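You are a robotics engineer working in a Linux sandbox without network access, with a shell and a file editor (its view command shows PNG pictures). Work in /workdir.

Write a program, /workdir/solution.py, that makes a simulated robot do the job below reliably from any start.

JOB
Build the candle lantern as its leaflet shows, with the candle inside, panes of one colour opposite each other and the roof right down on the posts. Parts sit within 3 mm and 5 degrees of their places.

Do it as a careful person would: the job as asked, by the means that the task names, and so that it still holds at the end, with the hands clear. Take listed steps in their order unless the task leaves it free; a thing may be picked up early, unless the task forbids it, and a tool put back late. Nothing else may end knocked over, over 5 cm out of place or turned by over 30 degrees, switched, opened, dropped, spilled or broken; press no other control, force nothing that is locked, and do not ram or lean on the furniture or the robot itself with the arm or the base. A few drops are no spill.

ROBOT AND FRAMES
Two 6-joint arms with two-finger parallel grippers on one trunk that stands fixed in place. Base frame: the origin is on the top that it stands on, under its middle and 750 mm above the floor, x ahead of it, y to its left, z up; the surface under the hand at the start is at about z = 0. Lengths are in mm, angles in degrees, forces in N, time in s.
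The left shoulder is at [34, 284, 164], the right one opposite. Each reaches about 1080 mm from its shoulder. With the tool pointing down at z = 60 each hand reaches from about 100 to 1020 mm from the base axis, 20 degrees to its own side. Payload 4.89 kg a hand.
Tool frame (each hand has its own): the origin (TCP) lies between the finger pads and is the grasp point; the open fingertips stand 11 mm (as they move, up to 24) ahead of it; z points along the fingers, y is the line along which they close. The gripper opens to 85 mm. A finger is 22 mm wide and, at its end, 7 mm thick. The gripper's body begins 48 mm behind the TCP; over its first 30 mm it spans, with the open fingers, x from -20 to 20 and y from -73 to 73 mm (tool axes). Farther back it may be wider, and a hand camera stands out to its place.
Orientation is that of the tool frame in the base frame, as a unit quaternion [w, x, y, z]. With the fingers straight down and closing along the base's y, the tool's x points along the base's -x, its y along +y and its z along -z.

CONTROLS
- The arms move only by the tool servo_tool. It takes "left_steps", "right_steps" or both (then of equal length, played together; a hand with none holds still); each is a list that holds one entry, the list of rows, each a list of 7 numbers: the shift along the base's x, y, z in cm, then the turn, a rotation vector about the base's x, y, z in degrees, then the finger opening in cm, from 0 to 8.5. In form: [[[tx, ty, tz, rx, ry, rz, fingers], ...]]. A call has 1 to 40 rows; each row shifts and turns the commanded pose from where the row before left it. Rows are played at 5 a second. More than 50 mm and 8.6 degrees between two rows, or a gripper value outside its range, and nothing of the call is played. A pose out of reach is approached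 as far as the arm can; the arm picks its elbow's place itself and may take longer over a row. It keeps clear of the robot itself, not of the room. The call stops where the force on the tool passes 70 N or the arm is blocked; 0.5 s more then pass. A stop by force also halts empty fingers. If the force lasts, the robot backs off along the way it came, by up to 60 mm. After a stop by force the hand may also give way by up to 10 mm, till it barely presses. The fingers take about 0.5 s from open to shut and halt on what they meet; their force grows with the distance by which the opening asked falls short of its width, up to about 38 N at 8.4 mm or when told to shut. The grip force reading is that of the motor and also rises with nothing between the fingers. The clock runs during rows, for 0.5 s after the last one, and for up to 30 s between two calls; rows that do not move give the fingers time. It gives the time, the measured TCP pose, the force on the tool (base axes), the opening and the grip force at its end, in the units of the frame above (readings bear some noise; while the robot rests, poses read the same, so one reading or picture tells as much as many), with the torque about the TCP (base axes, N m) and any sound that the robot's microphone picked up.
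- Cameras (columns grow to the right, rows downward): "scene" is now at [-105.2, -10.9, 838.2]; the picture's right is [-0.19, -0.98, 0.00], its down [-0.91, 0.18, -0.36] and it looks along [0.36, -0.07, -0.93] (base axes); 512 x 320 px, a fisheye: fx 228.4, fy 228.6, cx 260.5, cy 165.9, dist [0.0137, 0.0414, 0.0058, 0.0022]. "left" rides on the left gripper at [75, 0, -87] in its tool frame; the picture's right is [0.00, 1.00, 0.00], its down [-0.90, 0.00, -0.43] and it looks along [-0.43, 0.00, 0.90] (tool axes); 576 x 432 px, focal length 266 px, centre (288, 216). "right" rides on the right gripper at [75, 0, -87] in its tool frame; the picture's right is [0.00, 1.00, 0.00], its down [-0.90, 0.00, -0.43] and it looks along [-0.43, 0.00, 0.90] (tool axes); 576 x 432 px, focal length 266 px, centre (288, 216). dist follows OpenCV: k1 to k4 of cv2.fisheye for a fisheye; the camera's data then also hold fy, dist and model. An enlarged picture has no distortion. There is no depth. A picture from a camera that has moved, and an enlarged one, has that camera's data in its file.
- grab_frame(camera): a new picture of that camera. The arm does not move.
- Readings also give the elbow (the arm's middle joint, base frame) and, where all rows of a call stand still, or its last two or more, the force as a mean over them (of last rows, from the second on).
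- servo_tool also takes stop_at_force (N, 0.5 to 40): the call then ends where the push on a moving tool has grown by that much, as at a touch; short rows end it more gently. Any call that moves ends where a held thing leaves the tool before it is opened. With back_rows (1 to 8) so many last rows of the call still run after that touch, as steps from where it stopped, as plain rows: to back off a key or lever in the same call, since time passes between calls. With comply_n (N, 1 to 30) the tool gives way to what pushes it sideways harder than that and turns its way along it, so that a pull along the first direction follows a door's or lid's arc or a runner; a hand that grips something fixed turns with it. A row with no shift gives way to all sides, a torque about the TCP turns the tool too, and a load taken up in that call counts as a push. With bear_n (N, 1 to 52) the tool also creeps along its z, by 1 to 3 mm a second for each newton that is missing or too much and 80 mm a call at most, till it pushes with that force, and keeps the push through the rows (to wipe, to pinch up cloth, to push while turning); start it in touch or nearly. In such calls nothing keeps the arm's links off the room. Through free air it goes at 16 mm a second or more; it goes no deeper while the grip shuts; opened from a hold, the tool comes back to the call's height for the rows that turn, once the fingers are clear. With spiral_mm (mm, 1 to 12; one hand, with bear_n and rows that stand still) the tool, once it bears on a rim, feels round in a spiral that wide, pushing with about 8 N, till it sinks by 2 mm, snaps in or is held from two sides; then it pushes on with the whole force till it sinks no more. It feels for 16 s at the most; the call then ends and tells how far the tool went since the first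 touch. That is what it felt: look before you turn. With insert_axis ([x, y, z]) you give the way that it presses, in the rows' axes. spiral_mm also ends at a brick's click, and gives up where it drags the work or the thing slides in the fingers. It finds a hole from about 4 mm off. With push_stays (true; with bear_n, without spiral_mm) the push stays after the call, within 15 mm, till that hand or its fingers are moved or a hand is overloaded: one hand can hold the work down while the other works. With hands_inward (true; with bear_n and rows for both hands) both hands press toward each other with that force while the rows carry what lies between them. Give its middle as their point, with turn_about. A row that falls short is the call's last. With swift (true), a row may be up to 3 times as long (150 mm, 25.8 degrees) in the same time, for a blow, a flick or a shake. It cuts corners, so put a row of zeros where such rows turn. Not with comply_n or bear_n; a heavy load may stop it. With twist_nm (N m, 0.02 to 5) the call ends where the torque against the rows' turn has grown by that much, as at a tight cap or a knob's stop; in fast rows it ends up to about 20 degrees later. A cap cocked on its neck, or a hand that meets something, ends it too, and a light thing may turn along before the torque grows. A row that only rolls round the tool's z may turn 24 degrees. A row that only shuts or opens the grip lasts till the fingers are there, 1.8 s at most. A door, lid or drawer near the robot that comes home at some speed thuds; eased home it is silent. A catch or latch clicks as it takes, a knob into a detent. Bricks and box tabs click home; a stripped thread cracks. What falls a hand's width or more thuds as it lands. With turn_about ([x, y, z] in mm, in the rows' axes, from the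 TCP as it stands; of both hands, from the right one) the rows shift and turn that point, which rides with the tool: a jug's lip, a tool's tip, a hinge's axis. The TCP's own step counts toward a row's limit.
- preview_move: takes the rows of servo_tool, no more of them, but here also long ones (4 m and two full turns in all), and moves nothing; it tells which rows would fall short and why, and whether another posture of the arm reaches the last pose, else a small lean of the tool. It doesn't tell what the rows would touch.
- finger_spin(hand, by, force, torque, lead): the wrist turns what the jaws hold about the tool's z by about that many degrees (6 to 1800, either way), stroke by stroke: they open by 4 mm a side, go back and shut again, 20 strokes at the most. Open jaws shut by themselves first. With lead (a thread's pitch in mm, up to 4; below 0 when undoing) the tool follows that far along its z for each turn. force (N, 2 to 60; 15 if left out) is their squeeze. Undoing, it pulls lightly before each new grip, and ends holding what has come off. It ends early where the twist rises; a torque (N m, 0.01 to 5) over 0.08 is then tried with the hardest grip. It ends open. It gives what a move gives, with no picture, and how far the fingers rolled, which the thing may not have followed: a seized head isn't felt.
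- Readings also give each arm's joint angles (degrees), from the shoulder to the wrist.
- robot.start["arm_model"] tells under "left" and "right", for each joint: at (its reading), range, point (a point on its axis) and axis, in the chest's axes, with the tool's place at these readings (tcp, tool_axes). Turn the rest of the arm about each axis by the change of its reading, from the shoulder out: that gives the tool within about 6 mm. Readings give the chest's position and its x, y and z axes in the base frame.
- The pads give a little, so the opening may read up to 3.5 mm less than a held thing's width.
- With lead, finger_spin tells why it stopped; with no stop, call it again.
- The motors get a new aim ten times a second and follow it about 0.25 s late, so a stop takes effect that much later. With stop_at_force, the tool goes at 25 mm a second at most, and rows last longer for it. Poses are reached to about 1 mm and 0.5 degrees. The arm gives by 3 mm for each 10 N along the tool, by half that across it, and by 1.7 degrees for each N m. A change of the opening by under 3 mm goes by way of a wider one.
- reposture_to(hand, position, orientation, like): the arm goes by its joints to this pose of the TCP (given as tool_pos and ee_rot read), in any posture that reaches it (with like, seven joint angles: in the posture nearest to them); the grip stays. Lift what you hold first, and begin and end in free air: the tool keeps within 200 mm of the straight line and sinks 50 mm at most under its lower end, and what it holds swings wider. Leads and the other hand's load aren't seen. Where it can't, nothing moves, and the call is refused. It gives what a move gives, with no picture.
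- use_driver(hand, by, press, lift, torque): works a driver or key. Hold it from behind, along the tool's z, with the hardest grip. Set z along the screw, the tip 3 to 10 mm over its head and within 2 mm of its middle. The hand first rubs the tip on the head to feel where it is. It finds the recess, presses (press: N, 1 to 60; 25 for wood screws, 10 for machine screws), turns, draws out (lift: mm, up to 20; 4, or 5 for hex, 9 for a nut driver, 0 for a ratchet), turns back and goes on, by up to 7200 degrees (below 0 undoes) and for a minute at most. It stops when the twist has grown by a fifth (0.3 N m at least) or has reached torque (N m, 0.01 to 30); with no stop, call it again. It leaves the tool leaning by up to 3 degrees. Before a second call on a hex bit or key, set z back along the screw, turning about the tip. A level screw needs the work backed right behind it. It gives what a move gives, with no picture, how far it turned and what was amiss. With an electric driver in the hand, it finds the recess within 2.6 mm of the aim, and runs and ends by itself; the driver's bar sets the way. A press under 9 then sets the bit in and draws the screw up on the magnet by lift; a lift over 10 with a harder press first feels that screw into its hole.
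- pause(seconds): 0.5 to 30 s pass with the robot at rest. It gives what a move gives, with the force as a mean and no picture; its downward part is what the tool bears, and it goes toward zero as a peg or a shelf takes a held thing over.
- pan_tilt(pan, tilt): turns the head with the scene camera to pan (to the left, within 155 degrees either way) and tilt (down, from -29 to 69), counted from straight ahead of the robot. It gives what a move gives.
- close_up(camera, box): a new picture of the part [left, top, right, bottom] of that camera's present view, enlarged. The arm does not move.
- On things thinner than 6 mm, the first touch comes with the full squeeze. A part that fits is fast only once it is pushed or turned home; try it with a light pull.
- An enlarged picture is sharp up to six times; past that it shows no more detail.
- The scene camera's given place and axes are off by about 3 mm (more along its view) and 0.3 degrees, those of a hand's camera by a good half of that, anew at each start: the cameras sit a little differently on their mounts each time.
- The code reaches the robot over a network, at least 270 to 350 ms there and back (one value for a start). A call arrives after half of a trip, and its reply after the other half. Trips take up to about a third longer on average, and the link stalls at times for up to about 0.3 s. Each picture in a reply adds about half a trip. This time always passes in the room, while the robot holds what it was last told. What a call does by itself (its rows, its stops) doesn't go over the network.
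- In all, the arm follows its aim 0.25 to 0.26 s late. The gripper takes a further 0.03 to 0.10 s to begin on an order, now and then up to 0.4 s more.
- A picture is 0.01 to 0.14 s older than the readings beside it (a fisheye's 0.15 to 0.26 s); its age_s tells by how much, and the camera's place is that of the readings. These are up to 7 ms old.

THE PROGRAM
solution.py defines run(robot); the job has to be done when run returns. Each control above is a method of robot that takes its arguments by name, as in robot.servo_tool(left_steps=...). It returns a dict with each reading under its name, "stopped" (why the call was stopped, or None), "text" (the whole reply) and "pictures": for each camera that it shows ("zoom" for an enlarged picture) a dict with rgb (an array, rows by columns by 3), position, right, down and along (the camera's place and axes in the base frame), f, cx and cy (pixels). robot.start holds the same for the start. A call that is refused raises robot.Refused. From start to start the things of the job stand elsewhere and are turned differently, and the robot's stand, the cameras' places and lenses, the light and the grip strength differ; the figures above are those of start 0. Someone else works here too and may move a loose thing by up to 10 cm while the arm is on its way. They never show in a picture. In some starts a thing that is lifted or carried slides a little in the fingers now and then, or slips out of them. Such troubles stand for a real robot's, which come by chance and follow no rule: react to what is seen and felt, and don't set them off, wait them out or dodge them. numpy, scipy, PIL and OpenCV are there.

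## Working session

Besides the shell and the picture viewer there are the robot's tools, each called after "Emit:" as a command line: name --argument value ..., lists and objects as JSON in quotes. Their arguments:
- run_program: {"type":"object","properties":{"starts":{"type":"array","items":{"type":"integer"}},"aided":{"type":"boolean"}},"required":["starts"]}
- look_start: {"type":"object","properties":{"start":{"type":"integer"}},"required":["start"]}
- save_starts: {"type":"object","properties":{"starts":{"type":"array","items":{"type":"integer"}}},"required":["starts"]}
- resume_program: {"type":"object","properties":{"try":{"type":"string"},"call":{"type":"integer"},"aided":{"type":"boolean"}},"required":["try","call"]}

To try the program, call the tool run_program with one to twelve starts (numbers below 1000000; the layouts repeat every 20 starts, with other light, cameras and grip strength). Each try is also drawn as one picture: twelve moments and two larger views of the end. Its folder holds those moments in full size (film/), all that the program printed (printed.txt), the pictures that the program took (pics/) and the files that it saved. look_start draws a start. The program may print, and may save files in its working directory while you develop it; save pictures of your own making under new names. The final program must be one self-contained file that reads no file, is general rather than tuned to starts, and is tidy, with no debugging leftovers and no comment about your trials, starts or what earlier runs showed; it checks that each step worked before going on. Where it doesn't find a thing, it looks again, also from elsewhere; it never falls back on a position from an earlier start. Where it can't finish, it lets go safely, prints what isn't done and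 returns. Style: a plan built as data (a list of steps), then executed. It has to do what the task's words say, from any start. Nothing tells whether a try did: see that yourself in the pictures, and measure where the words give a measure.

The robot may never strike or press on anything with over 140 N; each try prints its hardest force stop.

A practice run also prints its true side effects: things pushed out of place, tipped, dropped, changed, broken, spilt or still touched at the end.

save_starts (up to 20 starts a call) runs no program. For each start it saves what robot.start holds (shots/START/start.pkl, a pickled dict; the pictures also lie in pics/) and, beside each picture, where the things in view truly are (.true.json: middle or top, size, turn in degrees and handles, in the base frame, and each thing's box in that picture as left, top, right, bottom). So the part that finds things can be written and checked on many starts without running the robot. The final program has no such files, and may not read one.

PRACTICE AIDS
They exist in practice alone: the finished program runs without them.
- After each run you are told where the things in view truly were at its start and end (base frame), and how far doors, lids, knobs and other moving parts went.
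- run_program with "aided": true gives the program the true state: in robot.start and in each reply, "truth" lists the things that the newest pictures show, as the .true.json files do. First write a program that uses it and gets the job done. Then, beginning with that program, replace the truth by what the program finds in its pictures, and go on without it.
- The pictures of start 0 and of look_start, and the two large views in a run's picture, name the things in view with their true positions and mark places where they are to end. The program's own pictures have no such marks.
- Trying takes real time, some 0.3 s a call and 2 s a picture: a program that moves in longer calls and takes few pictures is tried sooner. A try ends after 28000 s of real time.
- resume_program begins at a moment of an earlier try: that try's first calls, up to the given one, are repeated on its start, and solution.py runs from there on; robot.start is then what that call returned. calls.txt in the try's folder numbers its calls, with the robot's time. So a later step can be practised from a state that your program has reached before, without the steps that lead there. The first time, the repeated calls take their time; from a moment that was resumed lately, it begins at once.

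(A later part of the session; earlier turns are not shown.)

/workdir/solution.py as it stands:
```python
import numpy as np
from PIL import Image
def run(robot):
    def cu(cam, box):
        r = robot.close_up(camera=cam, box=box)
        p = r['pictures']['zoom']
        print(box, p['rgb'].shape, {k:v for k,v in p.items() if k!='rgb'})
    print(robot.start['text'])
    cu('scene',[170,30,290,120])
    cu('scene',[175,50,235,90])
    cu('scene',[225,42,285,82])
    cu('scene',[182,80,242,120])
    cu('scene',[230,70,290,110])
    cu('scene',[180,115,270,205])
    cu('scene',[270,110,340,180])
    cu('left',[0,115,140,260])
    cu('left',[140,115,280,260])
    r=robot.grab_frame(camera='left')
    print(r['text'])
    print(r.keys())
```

Emit:
run_program --starts '[0]' --aided true

```text
start 0: the program ran to its end; ended at 5 s after 10 calls; force stops 0; side effects: none; picture: runs/003_start0/film.png
truly, at the start (base frame, mm): lantern base middle [313.0, -35.0, 14.0], turned 158.0 degrees; lantern post middle [357.0, 99.0, 69.0], turned -91.0 degrees; lantern post middle [358.0, 159.0, 69.0], turned -91.0 degrees; lantern post middle [298.0, 159.0, 69.0], turned -91.0 degrees; lantern post middle [297.0, 99.0, 69.0], turned -91.0 degrees; lantern pane middle [225.0, -298.0, 56.0], turned -82.0 degrees; lantern pane middle [320.0, -286.0, 56.0], turned -82.0 degrees; lantern pane middle [272.0, -292.0, 56.0], turned -82.0 degrees; lantern candle middle [188.0, -136.0, 28.0], turned -6.0 degrees; lantern roof middle [154.0, 138.0, 32.0], turned 171.0 degrees; wick rod middle [369.0, 366.0, 71.0], turned 90.0 degrees; lantern leaflet middle [595.0, -35.0, 133.0], turned -89.0 degrees; wick rod middle [313.0, 368.0, 71.0], turned 90.0 degrees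; wick rod middle [367.0, 422.0, 71.0], turned 90.0 degrees; post block middle [328.0, 129.0, 14.0], turned -91.0 degrees; rod block middle [340.0, 395.0, 20.0], turned -90.0 degrees
truly, at the end (base frame, mm): lantern base middle [313.0, -35.0, 14.0], turned 158.0 degrees; lantern post middle [357.0, 99.0, 69.0], turned -91.0 degrees; lantern post middle [358.0, 159.0, 69.0], turned -91.0 degrees; lantern post middle [298.0, 159.0, 69.0], turned -91.0 degrees; lantern post middle [297.0, 99.0, 69.0], turned -91.0 degrees; lantern pane middle [225.0, -298.0, 56.0], turned -82.0 degrees; lantern pane middle [320.0, -286.0, 56.0], turned -82.0 degrees; lantern pane middle [272.0, -292.0, 56.0], turned -82.0 degrees; lantern candle middle [188.0, -136.0, 28.0], turned -6.0 degrees; lantern roof middle [154.0, 138.0, 32.0], turned 171.0 degrees; wick rod middle [369.0, 366.0, 71.0], turned 90.0 degrees; lantern leaflet middle [595.0, -35.0, 133.0], turned -89.0 degrees; wick rod middle [313.0, 368.0, 71.0], turned 90.0 degrees; wick rod middle [367.0, 422.0, 71.0], turned 90.0 degrees; post block middle [328.0, 129.0, 14.0], turned -91.0 degrees; rod block middle [340.0, 395.0, 20.0], turned -90.0 degrees

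[170, 30, 290, 120] (512, 512, 3) {'position': array([-105.2,  -10.9,  838.2]), 'right': array([-0.1935, -0.9811,  0.    ]), 'down': array([-0.9144,  0.1803, -0.3624]), 'along': array([ 0.3555, -0.0701, -0.932 ]), 'f': 832.3, 'cx': 390.3, 'cy': 633.7, 'age_s': 0.167}
[175, 50, 235, 90] (512, 512, 3) {'position': array([-105.2,  -10.9,  838.2]), 'right': array([-0.1935, -0.9811,  0.    ]), 'down': array([-0.9144,  0.1803, -0.3624]), 'along': array([ 0.3555, -0.0701, -0.932 ]), 'f': 1648.8, 'cx': 703.5, 'cy': 1016.8, 'age_s': 0.176}
[225, 42, 285, 82] (512, 512, 3) {'position': array([-105.2,  -10.9,  838.2]), 'right': array([-0.1935, -0.9811,  0.    ]), 'down': array([-0.9144,  0.1803, -0.3624]), 'along': array([ 0.3555, -0.0701, -0.932 ]), 'f': 1760.1, 'cx': 303.5, 'cy': 1122.4, 'age_s': 0.186}
[182, 80, 242, 120] (512, 512, 3) {'position': array([-105.2,  -10.9,  838.2]), 'right': array([-0.1935, -0.9811,  0.    ]), 'down': array([-0.9144,  0.1803, -0.3624]), 'along': array([ 0.3555, -0.0701, -0.932 ]), 'f': 1753.7, 'cx': 656.1, 'cy': 793.0, 'age_s': 0.186}
[230, 70, 290, 110] (512, 512, 3) {'position': array([-105.2,  -10.9,  838.2]), 'right': array([-0.1935, -0.9811,  0.    ]), 'down': array([-0.9144,  0.1803, -0.3624]), 'along': array([ 0.3555, -0.0701, -0.932 ]), 'f': 1830.3, 'cx': 260.2, 'cy': 893.2, 'age_s': 0.185}
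[180, 115, 270, 205] (512, 512, 3) {'position': array([-105.2,  -10.9,  838.2]), 'right': array([-0.1935, -0.9811,  0.    ]), 'down': array([-0.9144,  0.1803, -0.3624]), 'along': array([ 0.3555, -0.0701, -0.932 ]), 'f': 1231.8, 'cx': 459.2, 'cy': 290.2, 'age_s': 0.175}
[270, 110, 340, 180] (512, 512, 3) {'position': array([-105.2,  -10.9,  838.2]), 'right': array([-0.1935, -0.9811,  0.    ]), 'down': array([-0.9144,  0.1803, -0.3624]), 'along': array([ 0.3555, -0.0701, -0.932 ]), 'f': 1565.8, 'cx': -65.8, 'cy': 408.8, 'age_s': 0.165}
[0, 115, 140, 260] (432, 576, 3) {'position': array([451.4, 195.4, 431.5]), 'right': array([-1.3e-03,  1.0e+00,  9.0e-04]), 'down': array([9.025e-01, 7.000e-04, 4.308e-01]), 'along': array([ 0.4308,  0.0014, -0.9025]), 'f': 791.7, 'cx': 858.0, 'cy': 300.9, 'age_s': 0.031}
[140, 115, 280, 260] (432, 576, 3) {'position': array([451.4, 195.4, 431.5]), 'right': array([-1.2e-03,  1.0e+00,  9.0e-04]), 'down': array([9.025e-01, 7.000e-04, 4.308e-01]), 'along': array([ 0.4308,  0.0014, -0.9025]), 'f': 791.7, 'cx': 520.4, 'cy': 300.9, 'age_s': 0.054}
taken
dict_keys(['stopped', 'text', 'taken', 'truth', 'pictures'])
```

```bash
cd /workdir; ls runs/003_start0 runs/003_start0/pics; cat runs/003_start0/calls.txt; cat > mont.py <<'E'
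import sys
from PIL import Image
out=sys.argv[1]; nc=int(sys.argv[2]); fs=sys.argv[3:]
ims=[Image.open(f).convert('RGB') for f in fs]
w=max(i.width for i in ims); h=max(i.height for i in ims)
nr=(len(ims)+nc-1)//nc
M=Image.new('RGB',(w*nc,h*nr))
for k,i in enumerate(ims): M.paste(i,((k%nc)*w,(k//nc)*h))
M.save(out)
E
python3 mont.py pics/a.png 3 $(ls runs/003_start0/pics/*zoom*.png)
```

```text
runs/003_start0:
calls.txt
film
film.png
pics
printed.txt
solution.py

runs/003_start0/pics:
000_left.json
000_left.png
000_right.json
000_right.png
000_scene.json
000_scene.png
001_zoom.json
001_zoom.png
002_zoom.json
002_zoom.png
003_zoom.json
003_zoom.png
004_zoom.json
004_zoom.png
005_zoom.json
005_zoom.png
006_zoom.json
006_zoom.png
007_zoom.json
007_zoom.png
008_zoom.json
008_zoom.png
009_zoom.json
009_zoom.png
010_left.json
010_left.png
1 0.2 s close_up
2 0.7 s close_up
3 1.2 s close_up
4 1.7 s close_up
5 2.2 s close_up
6 2.7 s close_up
7 3.2 s close_up
8 3.7 s close_up
9 4.2 s close_up
10 4.7 s grab_frame
```

View /workdir/pics/a.png

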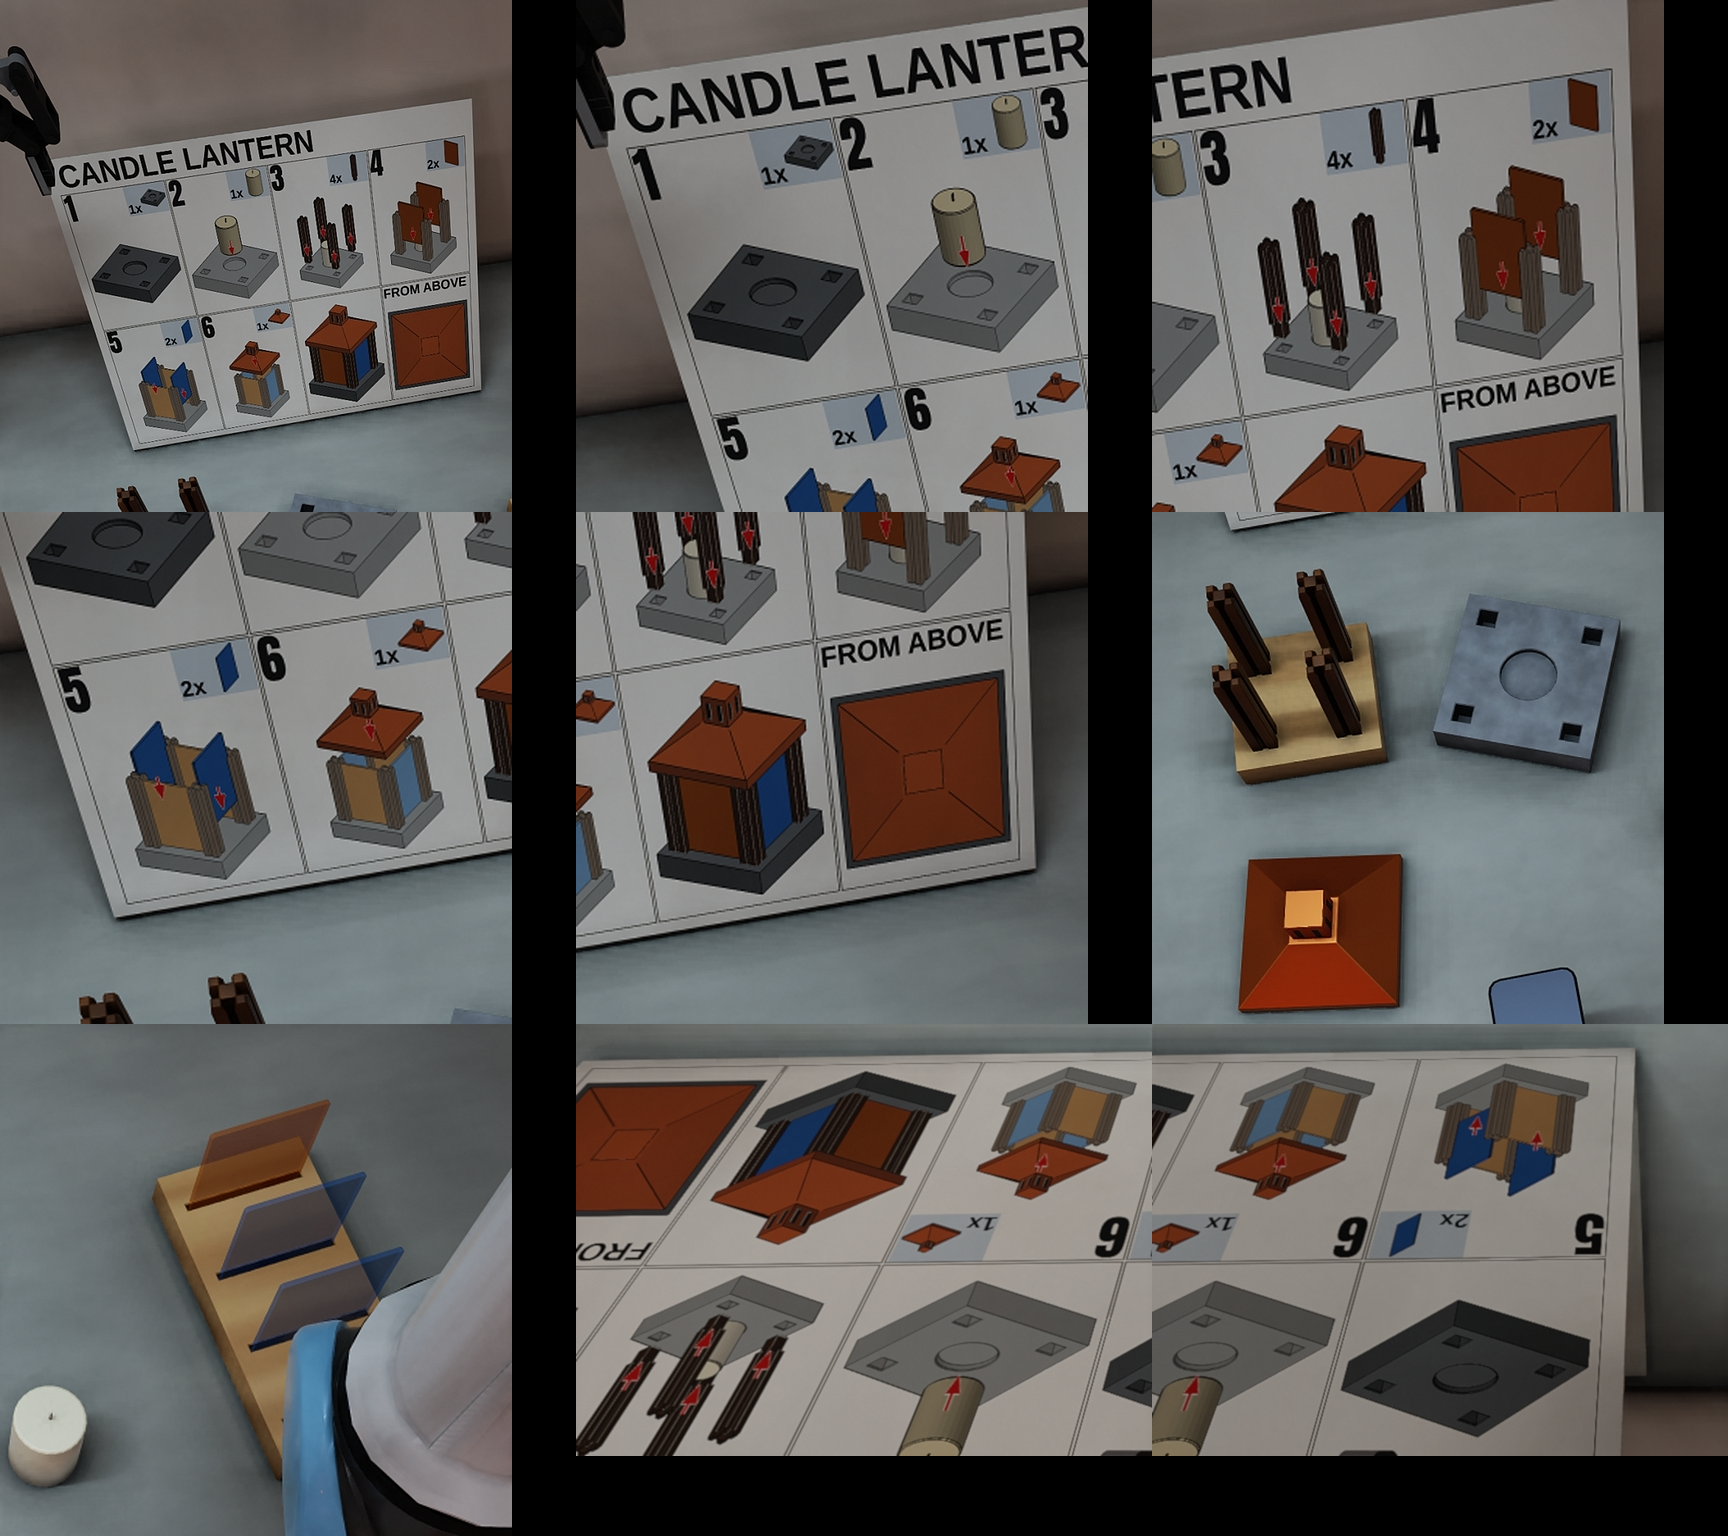

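```bash
cd /workdir; python3 -c "
from PIL import Image
M=Image.new('RGB',(2048,1280))
for j in range(16):
    M.paste(Image.open(f'shots/{4+j}/pics/000_scene.png'),((j%4)*512,(j//4)*320))
M.save('pics/a.png')"
```

```text
(no output)
```

View /workdir/pics/a.png

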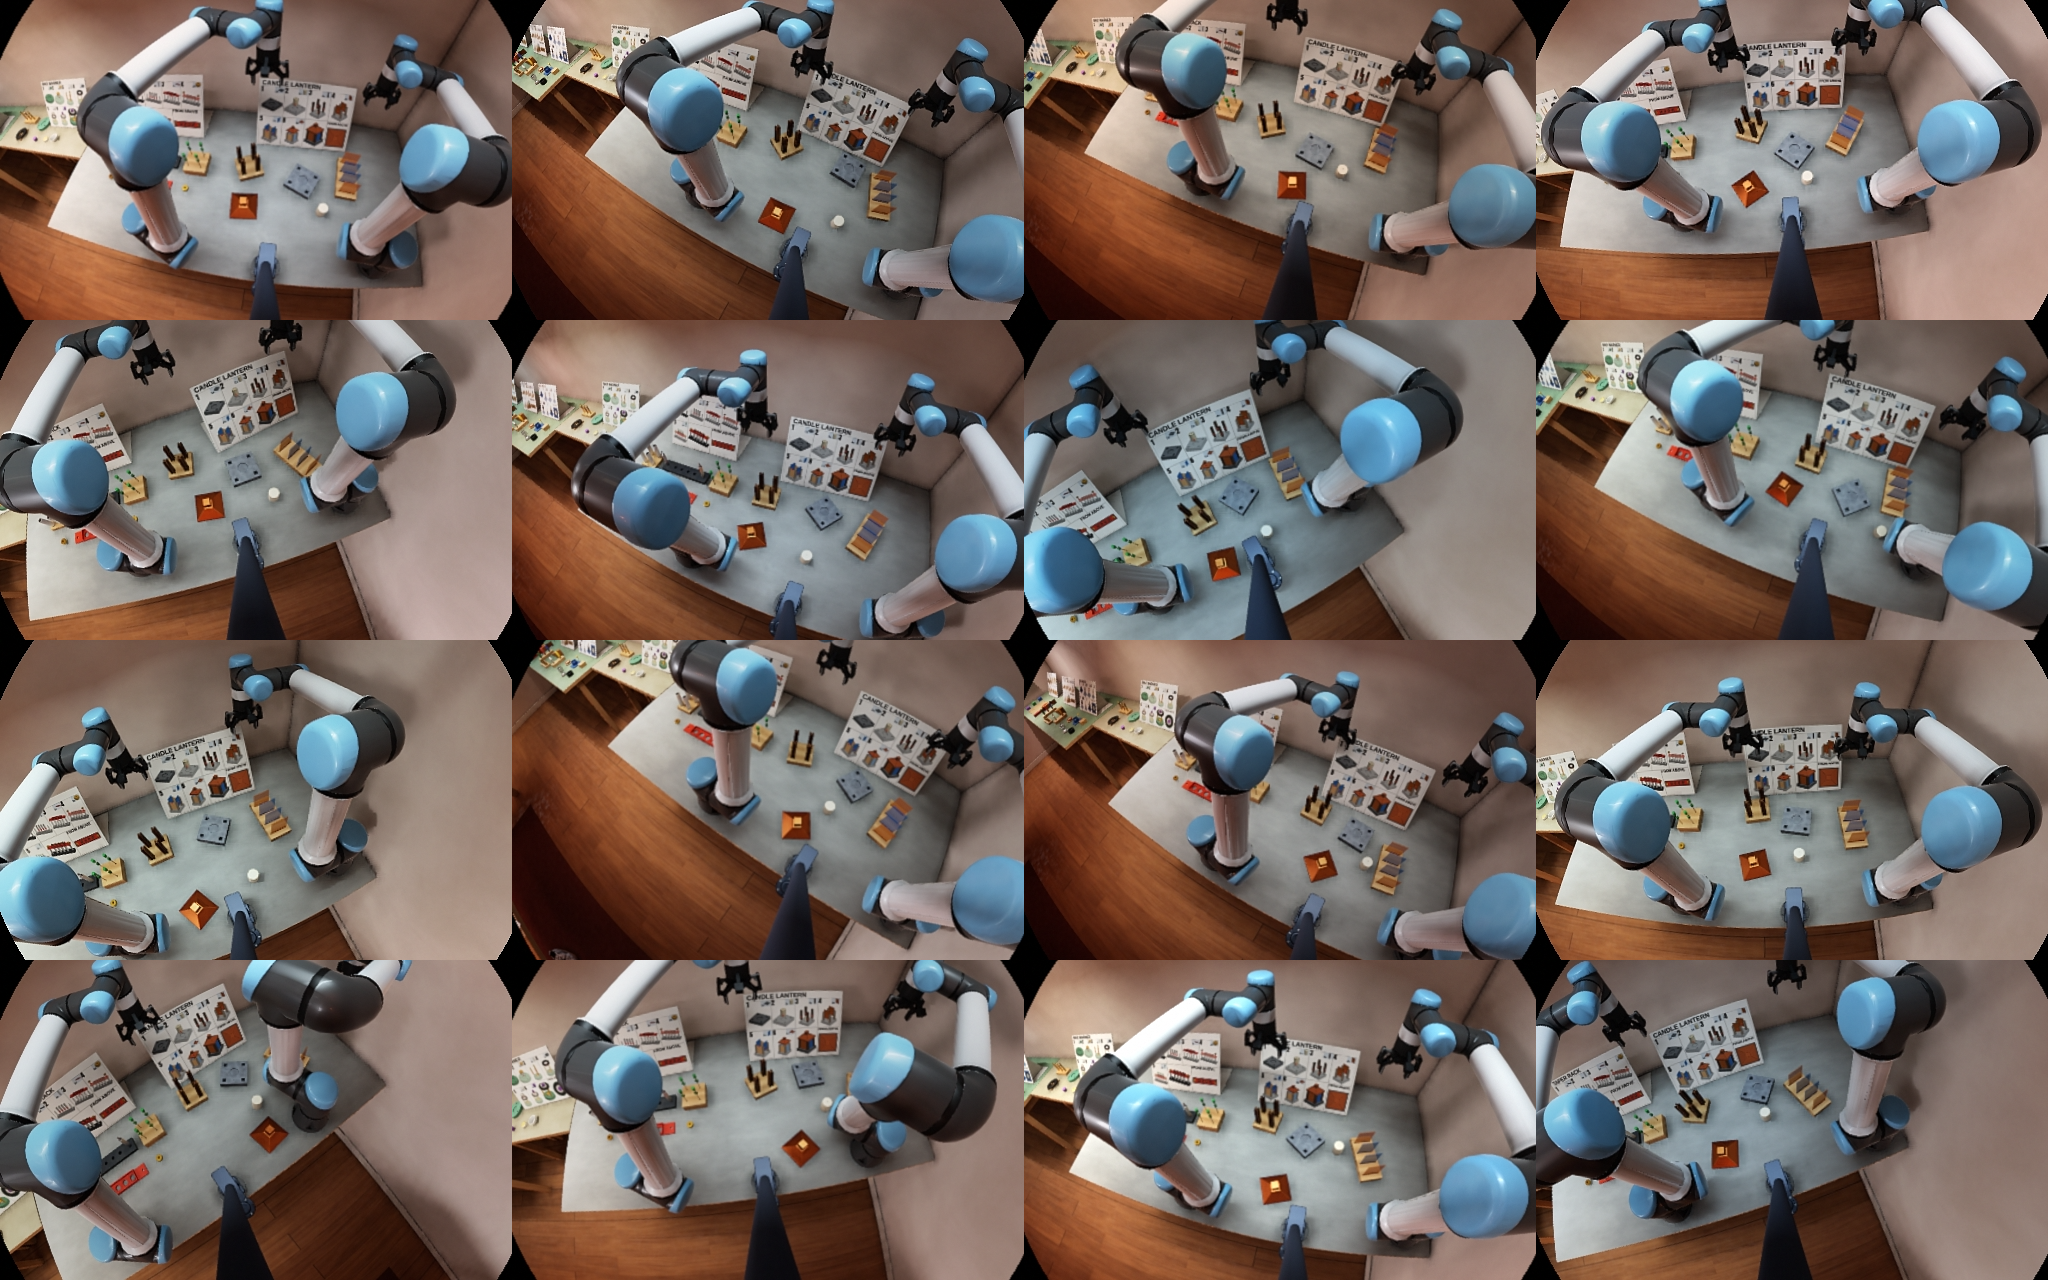

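```bash
cd /workdir; cat > explore_lib.py <<'E'
import numpy as np, time, pickle
from scipy.spatial.transform import Rotation as Rot
def quat2R(q): return Rot.from_quat([q[1],q[2],q[3],q[0]]).as_matrix()
def down(yaw, tilt=0):
    R0=np.array([[-1,0,0],[0,1,0],[0,0,-1.]])
    return Rot.from_euler('z',yaw,degrees=True).as_matrix()@R0@Rot.from_euler('y',tilt,degrees=True).as_matrix()
class B:
    def __init__(s,robot):
        s.r=robot; s.last=dict(robot.start); s.g={'left':85,'right':85}; s.log=[]
    def pose(s,h): return np.array(s.last[h+'_tool_pos'],float), quat2R(s.last[h+'_ee_rot'])
    def move(s,h,p=None,R=None,g=None,step=45,hold=0,**kw):
        p0,R0=s.pose(h)
        p=p0 if p is None else np.array(p,float); R=R0 if R is None else R
        if g is not None: s.g[h]=g
        rv=Rot.from_matrix(R@R0.T).as_rotvec(degrees=True)
        n=max(1,int(np.ceil(max(np.linalg.norm(p-p0)/step,np.linalg.norm(rv)/8))))
        rows=[[*((p-p0)/n/10),*(rv/n),s.g[h]/10]]*n+[[0]*6+[s.g[h]/10]]*hold
        rows=[[float(x) for x in r] for r in rows]
        t=time.time()
        r=s.r.servo_tool(**{h+'_steps':[rows]},**kw)
        s.last.update(r)
        p1,R1=s.pose(h)
        print(h,'->',np.round(p,1),'got',p1,'dR',np.round(Rot.from_matrix(R1@R.T).as_rotvec(degrees=True),2),'F',r[h+'_force'],'T',r[h+'_torque'],'w',r[h+'_grip_width'],r[h+'_grasp_force'],'t',r['t'],r['stopped'],list(r.get('pictures',{})),'%.1fs'%(time.time()-t))
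        return r
    def zoom(s,h,P,mag):
        c=s.r.grab_frame(camera=h)['pictures'][h] if h not in s.last.get('pictures',{}) else s.last['pictures'][h]
        d=np.array(P)-c['position']; z=d@c['along']
        u=c['cx']+c['f']*(d@c['right'])/z; v=c['cy']+c['f']*(d@c['down'])/z
        w=288/mag; hh=216/mag
        u=np.clip(u,w,576-w); v=np.clip(v,hh,432-hh)
        r=s.r.close_up(camera=h,box=[int(u-w),int(v-hh),int(u+w),int(v+hh)])
        return r['pictures']['zoom']
E
cat explore_lib.py > solution.py; cat >> solution.py <<'E'
def run(robot):
    b=B(robot)
    r=b.move('left',[313,-35,200],down(0))
    print(r['text']); print(r.keys()); print(r['truth'])
    b.zoom('left',[313,-35,20],2)
    b.move('left',[313,-35,110],down(-22))
    b.zoom('left',[313,-35,20],1.7)
    b.move('left',[328,129,200],down(0))
    b.zoom('left',[328,129,100],2)
    b.zoom('left',[297,99,128],6)
    b.move('left',[154,138,150],down(-9))
    b.zoom('left',[154,138,30],2)
    b.move('left',[154,238,300],down(0))
    b.move('right',[272,-292,220],down(0))
    b.zoom('right',[272,-292,60],1.5)
    b.move('right',[272,-292,200],down(90))
    b.zoom('right',[272,-292,60],1.5)
    b.move('right',[188,-136,130],down(90))
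    b.zoom('right',[188,-136,30],4)
E
```

```text
(no output)
```

Emit:
run_program --starts '[0]' --aided true

```text
start 0: the program ran to its end; ended at 25 s after 24 calls; force stops 0; side effects: none; picture: runs/004_start0/film.png
truly, at the start (base frame, mm): lantern base middle [313.0, -35.0, 14.0], turned 158.0 degrees; lantern post middle [357.0, 99.0, 69.0], turned -91.0 degrees; lantern post middle [358.0, 159.0, 69.0], turned -91.0 degrees; lantern post middle [298.0, 159.0, 69.0], turned -91.0 degrees; lantern post middle [297.0, 99.0, 69.0], turned -91.0 degrees; lantern pane middle [225.0, -298.0, 56.0], turned -82.0 degrees; lantern pane middle [320.0, -286.0, 56.0], turned -82.0 degrees; lantern pane middle [272.0, -292.0, 56.0], turned -82.0 degrees; lantern candle middle [188.0, -136.0, 28.0], turned -6.0 degrees; lantern roof middle [154.0, 138.0, 32.0], turned 171.0 degrees; wick rod middle [369.0, 366.0, 71.0], turned 90.0 degrees; lantern leaflet middle [595.0, -35.0, 133.0], turned -89.0 degrees; wick rod middle [313.0, 368.0, 71.0], turned 90.0 degrees; wick rod middle [367.0, 422.0, 71.0], turned 90.0 degrees; post block middle [328.0, 129.0, 14.0], turned -91.0 degrees; rod block middle [340.0, 395.0, 20.0], turned -90.0 degrees
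truly, at the end (base frame, mm): lantern base middle [313.0, -35.0, 14.0], turned 158.0 degrees; lantern post middle [357.0, 99.0, 69.0], turned -91.0 degrees; lantern post middle [358.0, 159.0, 69.0], turned -91.0 degrees; lantern post middle [298.0, 159.0, 69.0], turned -91.0 degrees; lantern post middle [297.0, 99.0, 69.0], turned -91.0 degrees; lantern pane middle [320.0, -286.0, 56.0], turned -82.0 degrees; lantern candle middle [188.0, -136.0, 28.0], turned -6.0 degrees; lantern roof middle [154.0, 138.0, 32.0], turned 171.0 degrees; pane block middle [248.0, -295.0, 13.0], turned -82.0 degrees; wick rod middle [313.0, 368.0, 71.0], turned 90.0 degrees; post block middle [328.0, 129.0, 14.0], turned -91.0 degrees; rod block middle [340.0, 395.0, 20.0], turned -90.0 degrees; lantern leaflet middle [595.0, -35.0, 133.0], turned -89.0 degrees
 'size': [18.0, 18.0, 119.0], 'yaw': -91.0, 'tilt': 0, 'foot_top_z': [9.0, 128.0]}, {'name': 'lantern pane', 'centre': [225.0, -298.0, 56.0], 'size': [70.0, 3.0, 96.0], 'yaw': -82.0, 'tilt': 0, 'foot_top_z': [8.0, 104.0]}, {'name': 'lantern pane', 'centre': [320.0, -286.0, 56.0], 'size': [70.0, 3.0, 96.0], 'yaw': -82.0, 'tilt': 0, 'foot_top_z': [8.0, 104.0]}, {'name': 'lantern pane', 'centre': [272.0, -292.0, 56.0], 'size': [70.0, 3.0, 96.0], 'yaw': -82.0, 'tilt': 0, 'foot_top_z': [8.0, 104.0]}, {'name': 'lantern candle', 'centre': [188.0, -136.0, 28.0], 'size': [40.0, 40.0, 55.0], 'yaw': -6.0, 'tilt': 0, 'foot_top_z': [0.0, 55.0]}, {'name': 'lantern roof', 'centre': [154.0, 138.0, 32.0], 'size': [107.0, 107.0, 64.0], 'yaw': 171.0, 'tilt': 0, 'foot_top_z': [0.0, 64.0]}, {'name': 'post block', 'centre': [328.0, 129.0, 14.0], 'size': [104.0, 104.0, 28.0], 'yaw': -91.0, 'tilt': 0, 'foot_top_z': [0.0, 28.0]}, {'name': 'lantern leaflet',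 'centre': [595.0, -35.0, 133.0], 'size': [420.0, 193.0, 265.0], 'yaw': -89.0, 'tilt': 0, 'foot_top_z': [0.0, 265.0]}, {'name': 'pane block', 'centre': [248.0, -295.0, 13.0], 'size': [92.0, 192.0, 26.0], 'yaw': -82.0, 'tilt': 0, 'foot_top_z': [0.0, 26.0]}, {'name': 'wick rod', 'centre': [313.0, 368.0, 71.0], 'size': [15.0, 15.0, 126.0], 'yaw': 90.0, 'tilt': 1, 'foot_top_z': [8.0, 134.0]}, {'name': 'wick rod', 'centre': [369.0, 366.0, 71.0], 'size': [15.0, 15.0, 126.0], 'yaw': 90.0, 'tilt': 1, 'foot_top_z': [8.0, 134.0]}]
left -> [313. -35. 110.] got [313.4 -34.  110.1] dR [0.   0.   0.21] F [0.5, -0.2, -0.1] T [-0.01, -0.01, -0.02] w 84.9 0.0 t 5.0 None [] 1.2s
left -> [328. 129. 200.] got [328.4 129.1 200.4] dR [-0.46 -0.23 -0.23] F [-0.6, -0.1, 0.2] T [0.0, -0.01, -0.01] w 84.9 0.0 t 7.8 None [] 1.5s
left -> [154. 138. 150.] got [153.6 136.6 152.2] dR [0.26 0.32 0.28] F [-0.2, 0.5, -0.3] T [-0.01, 0.0, 0.01] w 84.9 0.1 t 11.8 None [] 1.8s
left -> [154. 238. 300.] got [153.  237.4 299.4] dR [-0.23 -0.34 -0.11] F [0.1, -0.1, 0.3] T [-0.04, -0.03, 0.03] w 84.9 0.2 t 14.5 None [] 1.8s
right -> [ 272. -292.  220.] got [ 273.5 -291.6  219. ] dR [ 0.   -0.11  0.  ] F [-0.3, 0.0, -0.5] T [-0.03, -0.02, 0.02] w 85.2 0.0 t 17.1 None [] 1.6s
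right -> [ 272. -292.  200.] got [ 270.9 -292.7  200. ] dR [ 0.    0.   -0.16] F [0.3, 0.5, -0.2] T [0.01, 0.0, 0.03] w 85.2 0.0 t 21.3 None [] 2.8s
right -> [ 188. -136.  130.] got [ 187.  -135.   131.1] dR [-0.49 -0.16  0.32] F [0.9, -0.4, -0.9] T [0.0, -0.02, -0.01] w 85.2 0.0 t 24.2 None [] 1.9s
```

```bash
cd /workdir; head -c 1800 runs/004_start0/printed.txt; ls runs/004_start0/pics/*.png; python3 mont.py pics/a.png 3 $(ls runs/004_start0/pics/*zoom*.png)
```

```text
left -> [313. -35. 200.] got [312.4 -34.7 198.9] dR [0.11 0.   0.  ] F [0.0, -1.0, 0.4] T [0.0, 0.06, 0.02] w 84.9 0.1 t 2.5 None [] 2.9s
t: 2.5
left_tool_pos: [312.4, -34.7, 198.9]
left_ee_rot: [0.0, 0.0, 1.0, 0.001]
left_force: [0.0, -1.0, 0.4]
left_torque: [0.0, 0.06, 0.02]
left_grip_width: 84.9
left_grasp_force: 0.1
left_joint angles: [46.1, 5.3, 0.0, 106.6, 111.9, 90.1, 46.1]
left_elbow: [83.0, 387.3, 589.4]
right_tool_pos: [566.5, -417.9, 296.7]
right_ee_rot: [0.0, 0.0, 1.0, 0.0]
right_force: [0.2, 0.7, 0.0]
right_torque: [0.02, -0.04, 0.03]
right_grip_width: 85.2
right_grasp_force: 0.1
right_joint angles: [-15.1, 0.0, 0.0, 97.4, 97.4, 90.0, -15.1]
right_elbow: [60.5, -410.8, 589.3]
left joints allow a turn about the tool's z of: [220.0, -130.0]
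chest position: [0.1, -0.2, 163.7]
chest axes: [[1.0, 0.0, 0.0], [0.0, 1.0, 0.0], [0.0, 0.0, 1.0]]
head pan, tilt: [-11.2, 68.8]
dict_keys(['stopped', 'text', 't', 'left_tool_pos', 'left_ee_rot', 'left_force', 'left_torque', 'left_grip_width', 'left_grasp_force', 'left_joint angles', 'left_elbow', 'right_tool_pos', 'right_ee_rot', 'right_force', 'right_torque', 'right_grip_width', 'right_grasp_force', 'right_joint angles', 'right_elbow', "left joints allow a turn about the tool's z of", 'chest position', 'chest axes', 'head pan, tilt', 'truth', 'pictures'])
[{'name': 'lantern base', 'centre': [313.0, -35.0, 14.0], 'size': [116.0, 116.0, 28.0], 'yaw': 158.0, 'tilt': 0, 'foot_top_z': [0.0, 28.0]}, {'name': 'lantern post', 'centre': [357.0, 99.0, 69.0], 'size': [18.0, 18.0, 119.0], 'yaw': -91.0, 'tilt': 0, 'foot_top_z': [9.0, 128.0]}, {'name': 'lantern post', 'centre': [358.0, 159.0, 69.0], 'size': [18.0, 18.0, 119.0], 'yaw': -91.0, 'tilt': 0, 'foot_top_z': [9.0, 128.0]}, {'name': 'lantern post', 'centre': [298.0, 159.0, 69.0runs/004_start0/pics/000_left.png
runs/004_start0/pics/000_right.png
runs/004_start0/pics/000_scene.png
runs/004_start0/pics/002_left.png
runs/004_start0/pics/003_zoom.png
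runs/004_start0/pics/005_left.png
runs/004_start0/pics/007_zoom.png
runs/004_start0/pics/009_left.png
runs/004_start0/pics/010_zoom.png
runs/004_start0/pics/011_left.png
runs/004_start0/pics/012_zoom.png
runs/004_start0/pics/015_left.png
runs/004_start0/pics/016_zoom.png
runs/004_start0/pics/020_right.png
runs/004_start0/pics/021_zoom.png
runs/004_start0/pics/023_right.png
runs/004_start0/pics/024_zoom.png
runs/004_start0/pics/027_right.png
runs/004_start0/pics/028_zoom.png
```

View /workdir/pics/a.png

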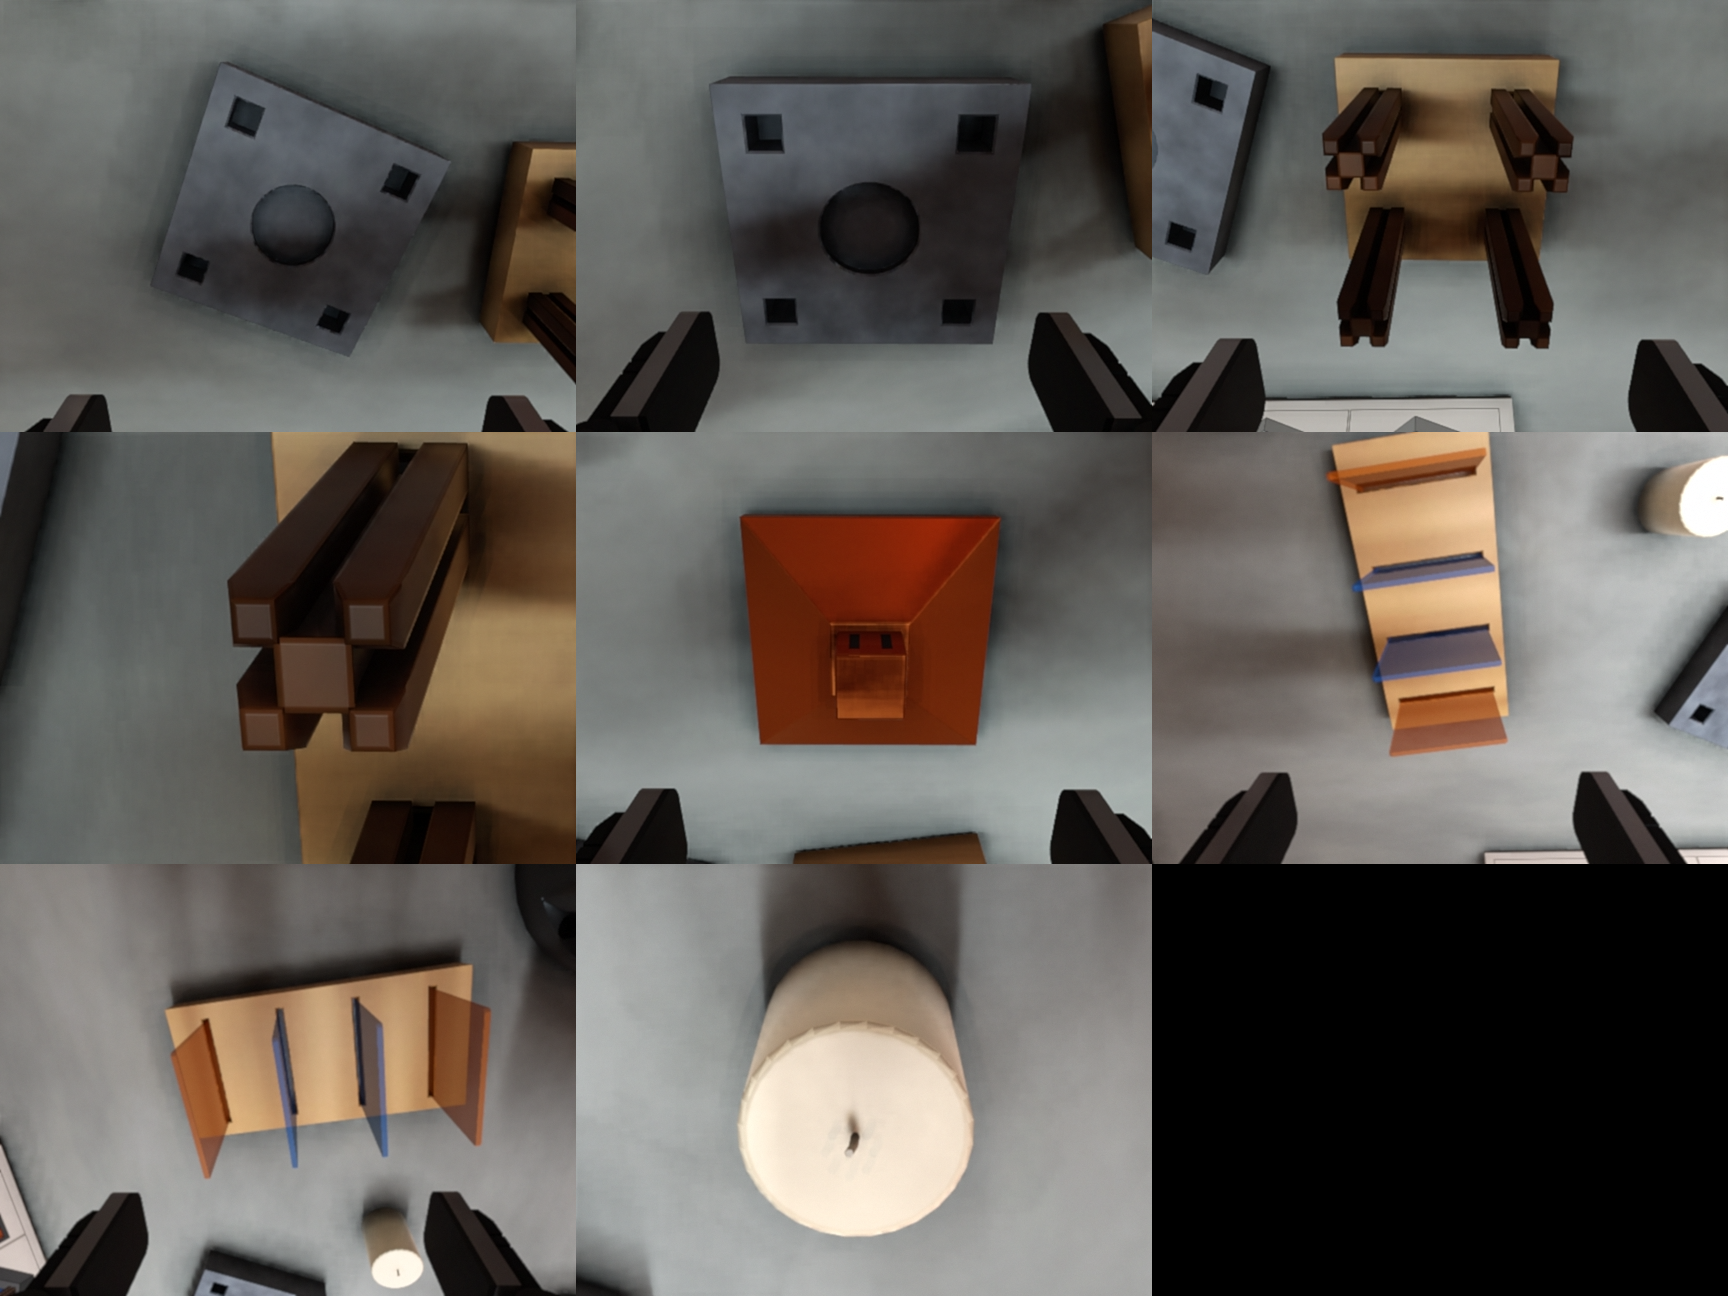

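```bash
cd /workdir; cat > an.py <<'E'
import numpy as np, json, cv2, pickle, glob
from PIL import Image
from scipy.spatial.transform import Rotation as Rot
def load(path):
    path=path.replace('.png','')
    c=json.load(open(path+'.json'))
    for k in ('position','right','down','along'): c[k]=np.array(c[k],float)
    c['rgb']=np.array(Image.open(path+'.png').convert('RGB'))
    return c
def proj(c,P):
    d=np.asarray(P,float)-c['position']; z=d@c['along']
    return np.stack([c['cx']+c['f']*(d@c['right'])/z,c['cy']+c['f']*(d@c['down'])/z],-1)
def back(c,uv,z):
    uv=np.asarray(uv,float)
    d=((uv[...,0:1]-c['cx'])/c['f'])*c['right']+((uv[...,1:2]-c['cy'])/c['f'])*c['down']+c['along']
    return c['position']+d*((z-c['position'][2])/d[...,2:3])
def rect(c,ctr,yaw,z,half,s,grid=10,gain=1.0):
    n=int(2*half*s); a=(np.arange(n)+.5)/s-half
    X,Y=np.meshgrid(a,-a); cs,sn=np.cos(np.radians(yaw)),np.sin(np.radians(yaw))
    P=np.stack([ctr[0]+cs*X-sn*Y,ctr[1]+sn*X+cs*Y,np.full_like(X,z)],-1)
    uv=(proj(c,P)-0.5).astype(np.float32)
    im=cv2.remap(c['rgb'],uv[...,0],uv[...,1],cv2.INTER_CUBIC)
    im=np.clip(im*gain,0,255).astype(np.uint8)
    if grid:
        for g in np.arange(-(half//grid)*grid,half+1,grid):
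            k=int((g+half)*s)
            if 0<=k<n:
                im[k,::4]=(0,255,0); im[::4,k]=(0,255,0)
                cv2.putText(im,str(int(g)),(k+2,12),0,0.4,(255,255,0)); cv2.putText(im,str(int(-g)),(2,k-2),0,0.4,(255,255,0))
    return im
E
python3 -c "
from an import *
d='runs/004_start0/pics/'
a=rect(load(d+'007_zoom'),(313,-35),158-180,28,65,7,gain=2)
b=rect(load(d+'012_zoom'),(297,99),-1,128,13,35,grid=2,gain=2)
Image.fromarray(np.hstack([a,b])).save('pics/a.png')
for i in range(20):
    s=pickle.load(open(f'shots/{i}/start.pkl','rb'))
    o=[]
    for h in ('left','right'):
        q=s[h+'_ee_rot']; R=Rot.from_quat([*q[1:],q[0]]).as_matrix(); c=s['pictures'][h]
        o+=[np.round(R.T@(c['position']-s[h+'_tool_pos']),1),np.round(R.T@c['along'],4),np.round(R.T@c['right'],4),c['f']]
    print(*o, s['pictures']['scene']['f'])
"
```

```text
[ 74.4  -0.1 -88. ] [-0.4308  0.0014  0.9025] [ 1.3e-03  1.0e+00 -9.0e-04] 265.7 [ 75.7   0.1 -87.3] [-0.4308  0.0015  0.9025] [ 9.0e-04  1.0e+00 -1.1e-03] 265.7 228.4
[ 74.4   0.8 -88.7] [-4.307e-01 -7.000e-04  9.025e-01] [8.0e-04 1.0e+00 1.1e-03] 265.7 [ 75.3  -1.1 -87.5] [-4.297e-01 -6.000e-04  9.030e-01] [1.e-04 1.e+00 7.e-04] 265.7 228.4
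[ 74.4   0.4 -88. ] [-4.317e-01 -1.000e-04  9.020e-01] [-1.e-04  1.e+00  1.e-04] 265.7 [ 75.3  -0.6 -87.7] [-4.310e-01  1.000e-04  9.024e-01] [-1.3e-03  1.0e+00 -8.0e-04] 265.7 228.4
[ 75.1  -0.6 -88.3] [-4.289e-01 -7.000e-04  9.034e-01] [0.0012 1.     0.0013] 265.7 [ 75.3   1.1 -87.5] [-4.290e-01 -4.000e-04  9.033e-01] [0.0013 1.     0.001 ] 265.7 228.4
[ 74.5  -0.8 -88. ] [-4.303e-01  2.000e-04  9.028e-01] [ 3.e-04  1.e+00 -1.e-04] 265.7 [ 75.6   0.4 -87.9] [-4.296e-01  6.000e-04  9.030e-01] [-0.0013  1.     -0.0013] 265.7 228.4
[ 74.7  -0.8 -88.1] [-4.308e-01  3.000e-04  9.025e-01] [9.e-04 1.e+00 1.e-04] 265.7 [ 75.5   0.7 -87.5] [-4.309e-01  7.000e-04  9.024e-01] [ 1.e-03  1.e+00 -3.e-04] 265.7 228.4
[ 75.8   0.  -88.1] [-4.306e-01 -6.000e-04  9.026e-01] [2.e-04 1.e+00 8.e-04] 265.7 [ 74.2  -0.1 -87.8] [-4.300e-01 -4.000e-04  9.028e-01] [-1.e-04  1.e+00  3.e-04] 265.7 228.4
[ 74.9  -0.9 -88.6] [-4.309e-01  1.000e-04  9.024e-01] [2.e-03 1.e+00 9.e-04] 265.7 [ 75.4   1.1 -87.8] [-4.310e-01  5.000e-04  9.024e-01] [1.9e-03 1.0e+00 4.0e-04] 265.7 228.4
[ 74.5  -0.3 -88.2] [-4.319e-01  3.000e-04  9.019e-01] [1.1e-03 1.0e+00 2.0e-04] 265.7 [ 75.8   0.3 -87.4] [-4.322e-01  4.000e-04  9.018e-01] [1.1e-03 1.0e+00 1.0e-04] 265.7 228.4
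[ 75.3  -0.6 -88.2] [-4.304e-01 -5.000e-04  9.026e-01] [5.e-04 1.e+00 8.e-04] 265.7 [ 74.9   0.8 -87.5] [-0.4304  0.      0.9026] [3.e-04 1.e+00 2.e-04] 265.7 228.4
[ 74.7  -0.8 -88.7] [-4.307e-01  3.000e-04  9.025e-01] [-9.e-04  1.e+00 -8.e-04] 265.7 [ 75.8   0.6 -87.6] [-4.311e-01  7.000e-04  9.022e-01] [-7.0e-04  1.0e+00 -1.1e-03] 265.7 228.4
[ 75.8  -0.4 -88.5] [-4.294e-01 -8.000e-04  9.031e-01] [-8.e-04  1.e+00  3.e-04] 265.7 [ 74.3   0.5 -87.8] [-4.294e-01  7.000e-04  9.031e-01] [ 9.e-04  1.e+00 -4.e-04] 265.7 228.4
[ 75.1   0.7 -88.3] [-4.298e-01  6.000e-04  9.030e-01] [ 1.e-04  1.e+00 -6.e-04] 265.7 [ 74.6  -0.9 -87.6] [-4.297e-01  7.000e-04  9.029e-01] [ 0.e+00  1.e+00 -8.e-04] 265.7 228.4
[ 74.7  -0.8 -88.7] [-4.317e-01  5.000e-04  9.020e-01] [ 6.e-04  1.e+00 -2.e-04] 265.7 [ 75.9   0.7 -87.9] [-4.315e-01  2.000e-04  9.021e-01] [5.e-04 1.e+00 0.e+00] 265.7 228.4
[ 75.    0.3 -87.8] [-0.4294  0.0015  0.9031] [ 1.6e-03  1.0e+00 -8.0e-04] 265.7 [ 75.8  -0.9 -87.6] [-0.4292  0.0014  0.9032] [ 1.6e-03  1.0e+00 -8.0e-04] 265.7 228.4
[ 74.8   0.6 -88.5] [-4.312e-01 -1.000e-04  9.023e-01] [8.e-04 1.e+00 4.e-04] 265.7 [ 75.5  -1.2 -87.3] [-4.310e-01  1.000e-04  9.024e-01] [5.e-04 1.e+00 1.e-04] 265.7 228.4
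[ 75.4  -0.2 -88.2] [-4.308e-01 -1.000e-04  9.024e-01] [7.e-04 1.e+00 5.e-04] 265.7 [ 74.7   0.6 -87.6] [-0.4309  0.      0.9024] [4.e-04 1.e+00 3.e-04] 265.7 228.4
[ 74.4  -0.5 -88.2] [-4.316e-01  8.000e-04  9.020e-01] [ 1.e-04  1.e+00 -7.e-04] 265.7 [ 76.    0.2 -87.9] [-4.310e-01  7.000e-04  9.024e-01] [ 1.e-04  1.e+00 -8.e-04] 265.7 228.4
[ 74.8   0.8 -88.3] [-4.295e-01  7.000e-04  9.031e-01] [ 1.4e-03  1.0e+00 -1.0e-04] 265.7 [ 75.1  -1.  -87.6] [-0.4297  0.001   0.903 ] [ 1.4e-03  1.0e+00 -5.0e-04] 265.7 228.4
[ 74.3  -0.2 -88.3] [-4.312e-01  2.000e-04  9.022e-01] [-7.e-04  1.e+00 -6.e-04] 265.7 [ 76.    0.1 -87.4] [-4.308e-01  5.000e-04  9.024e-01] [-6.e-04  1.e+00 -1.e-03] 265.7 228.4
```

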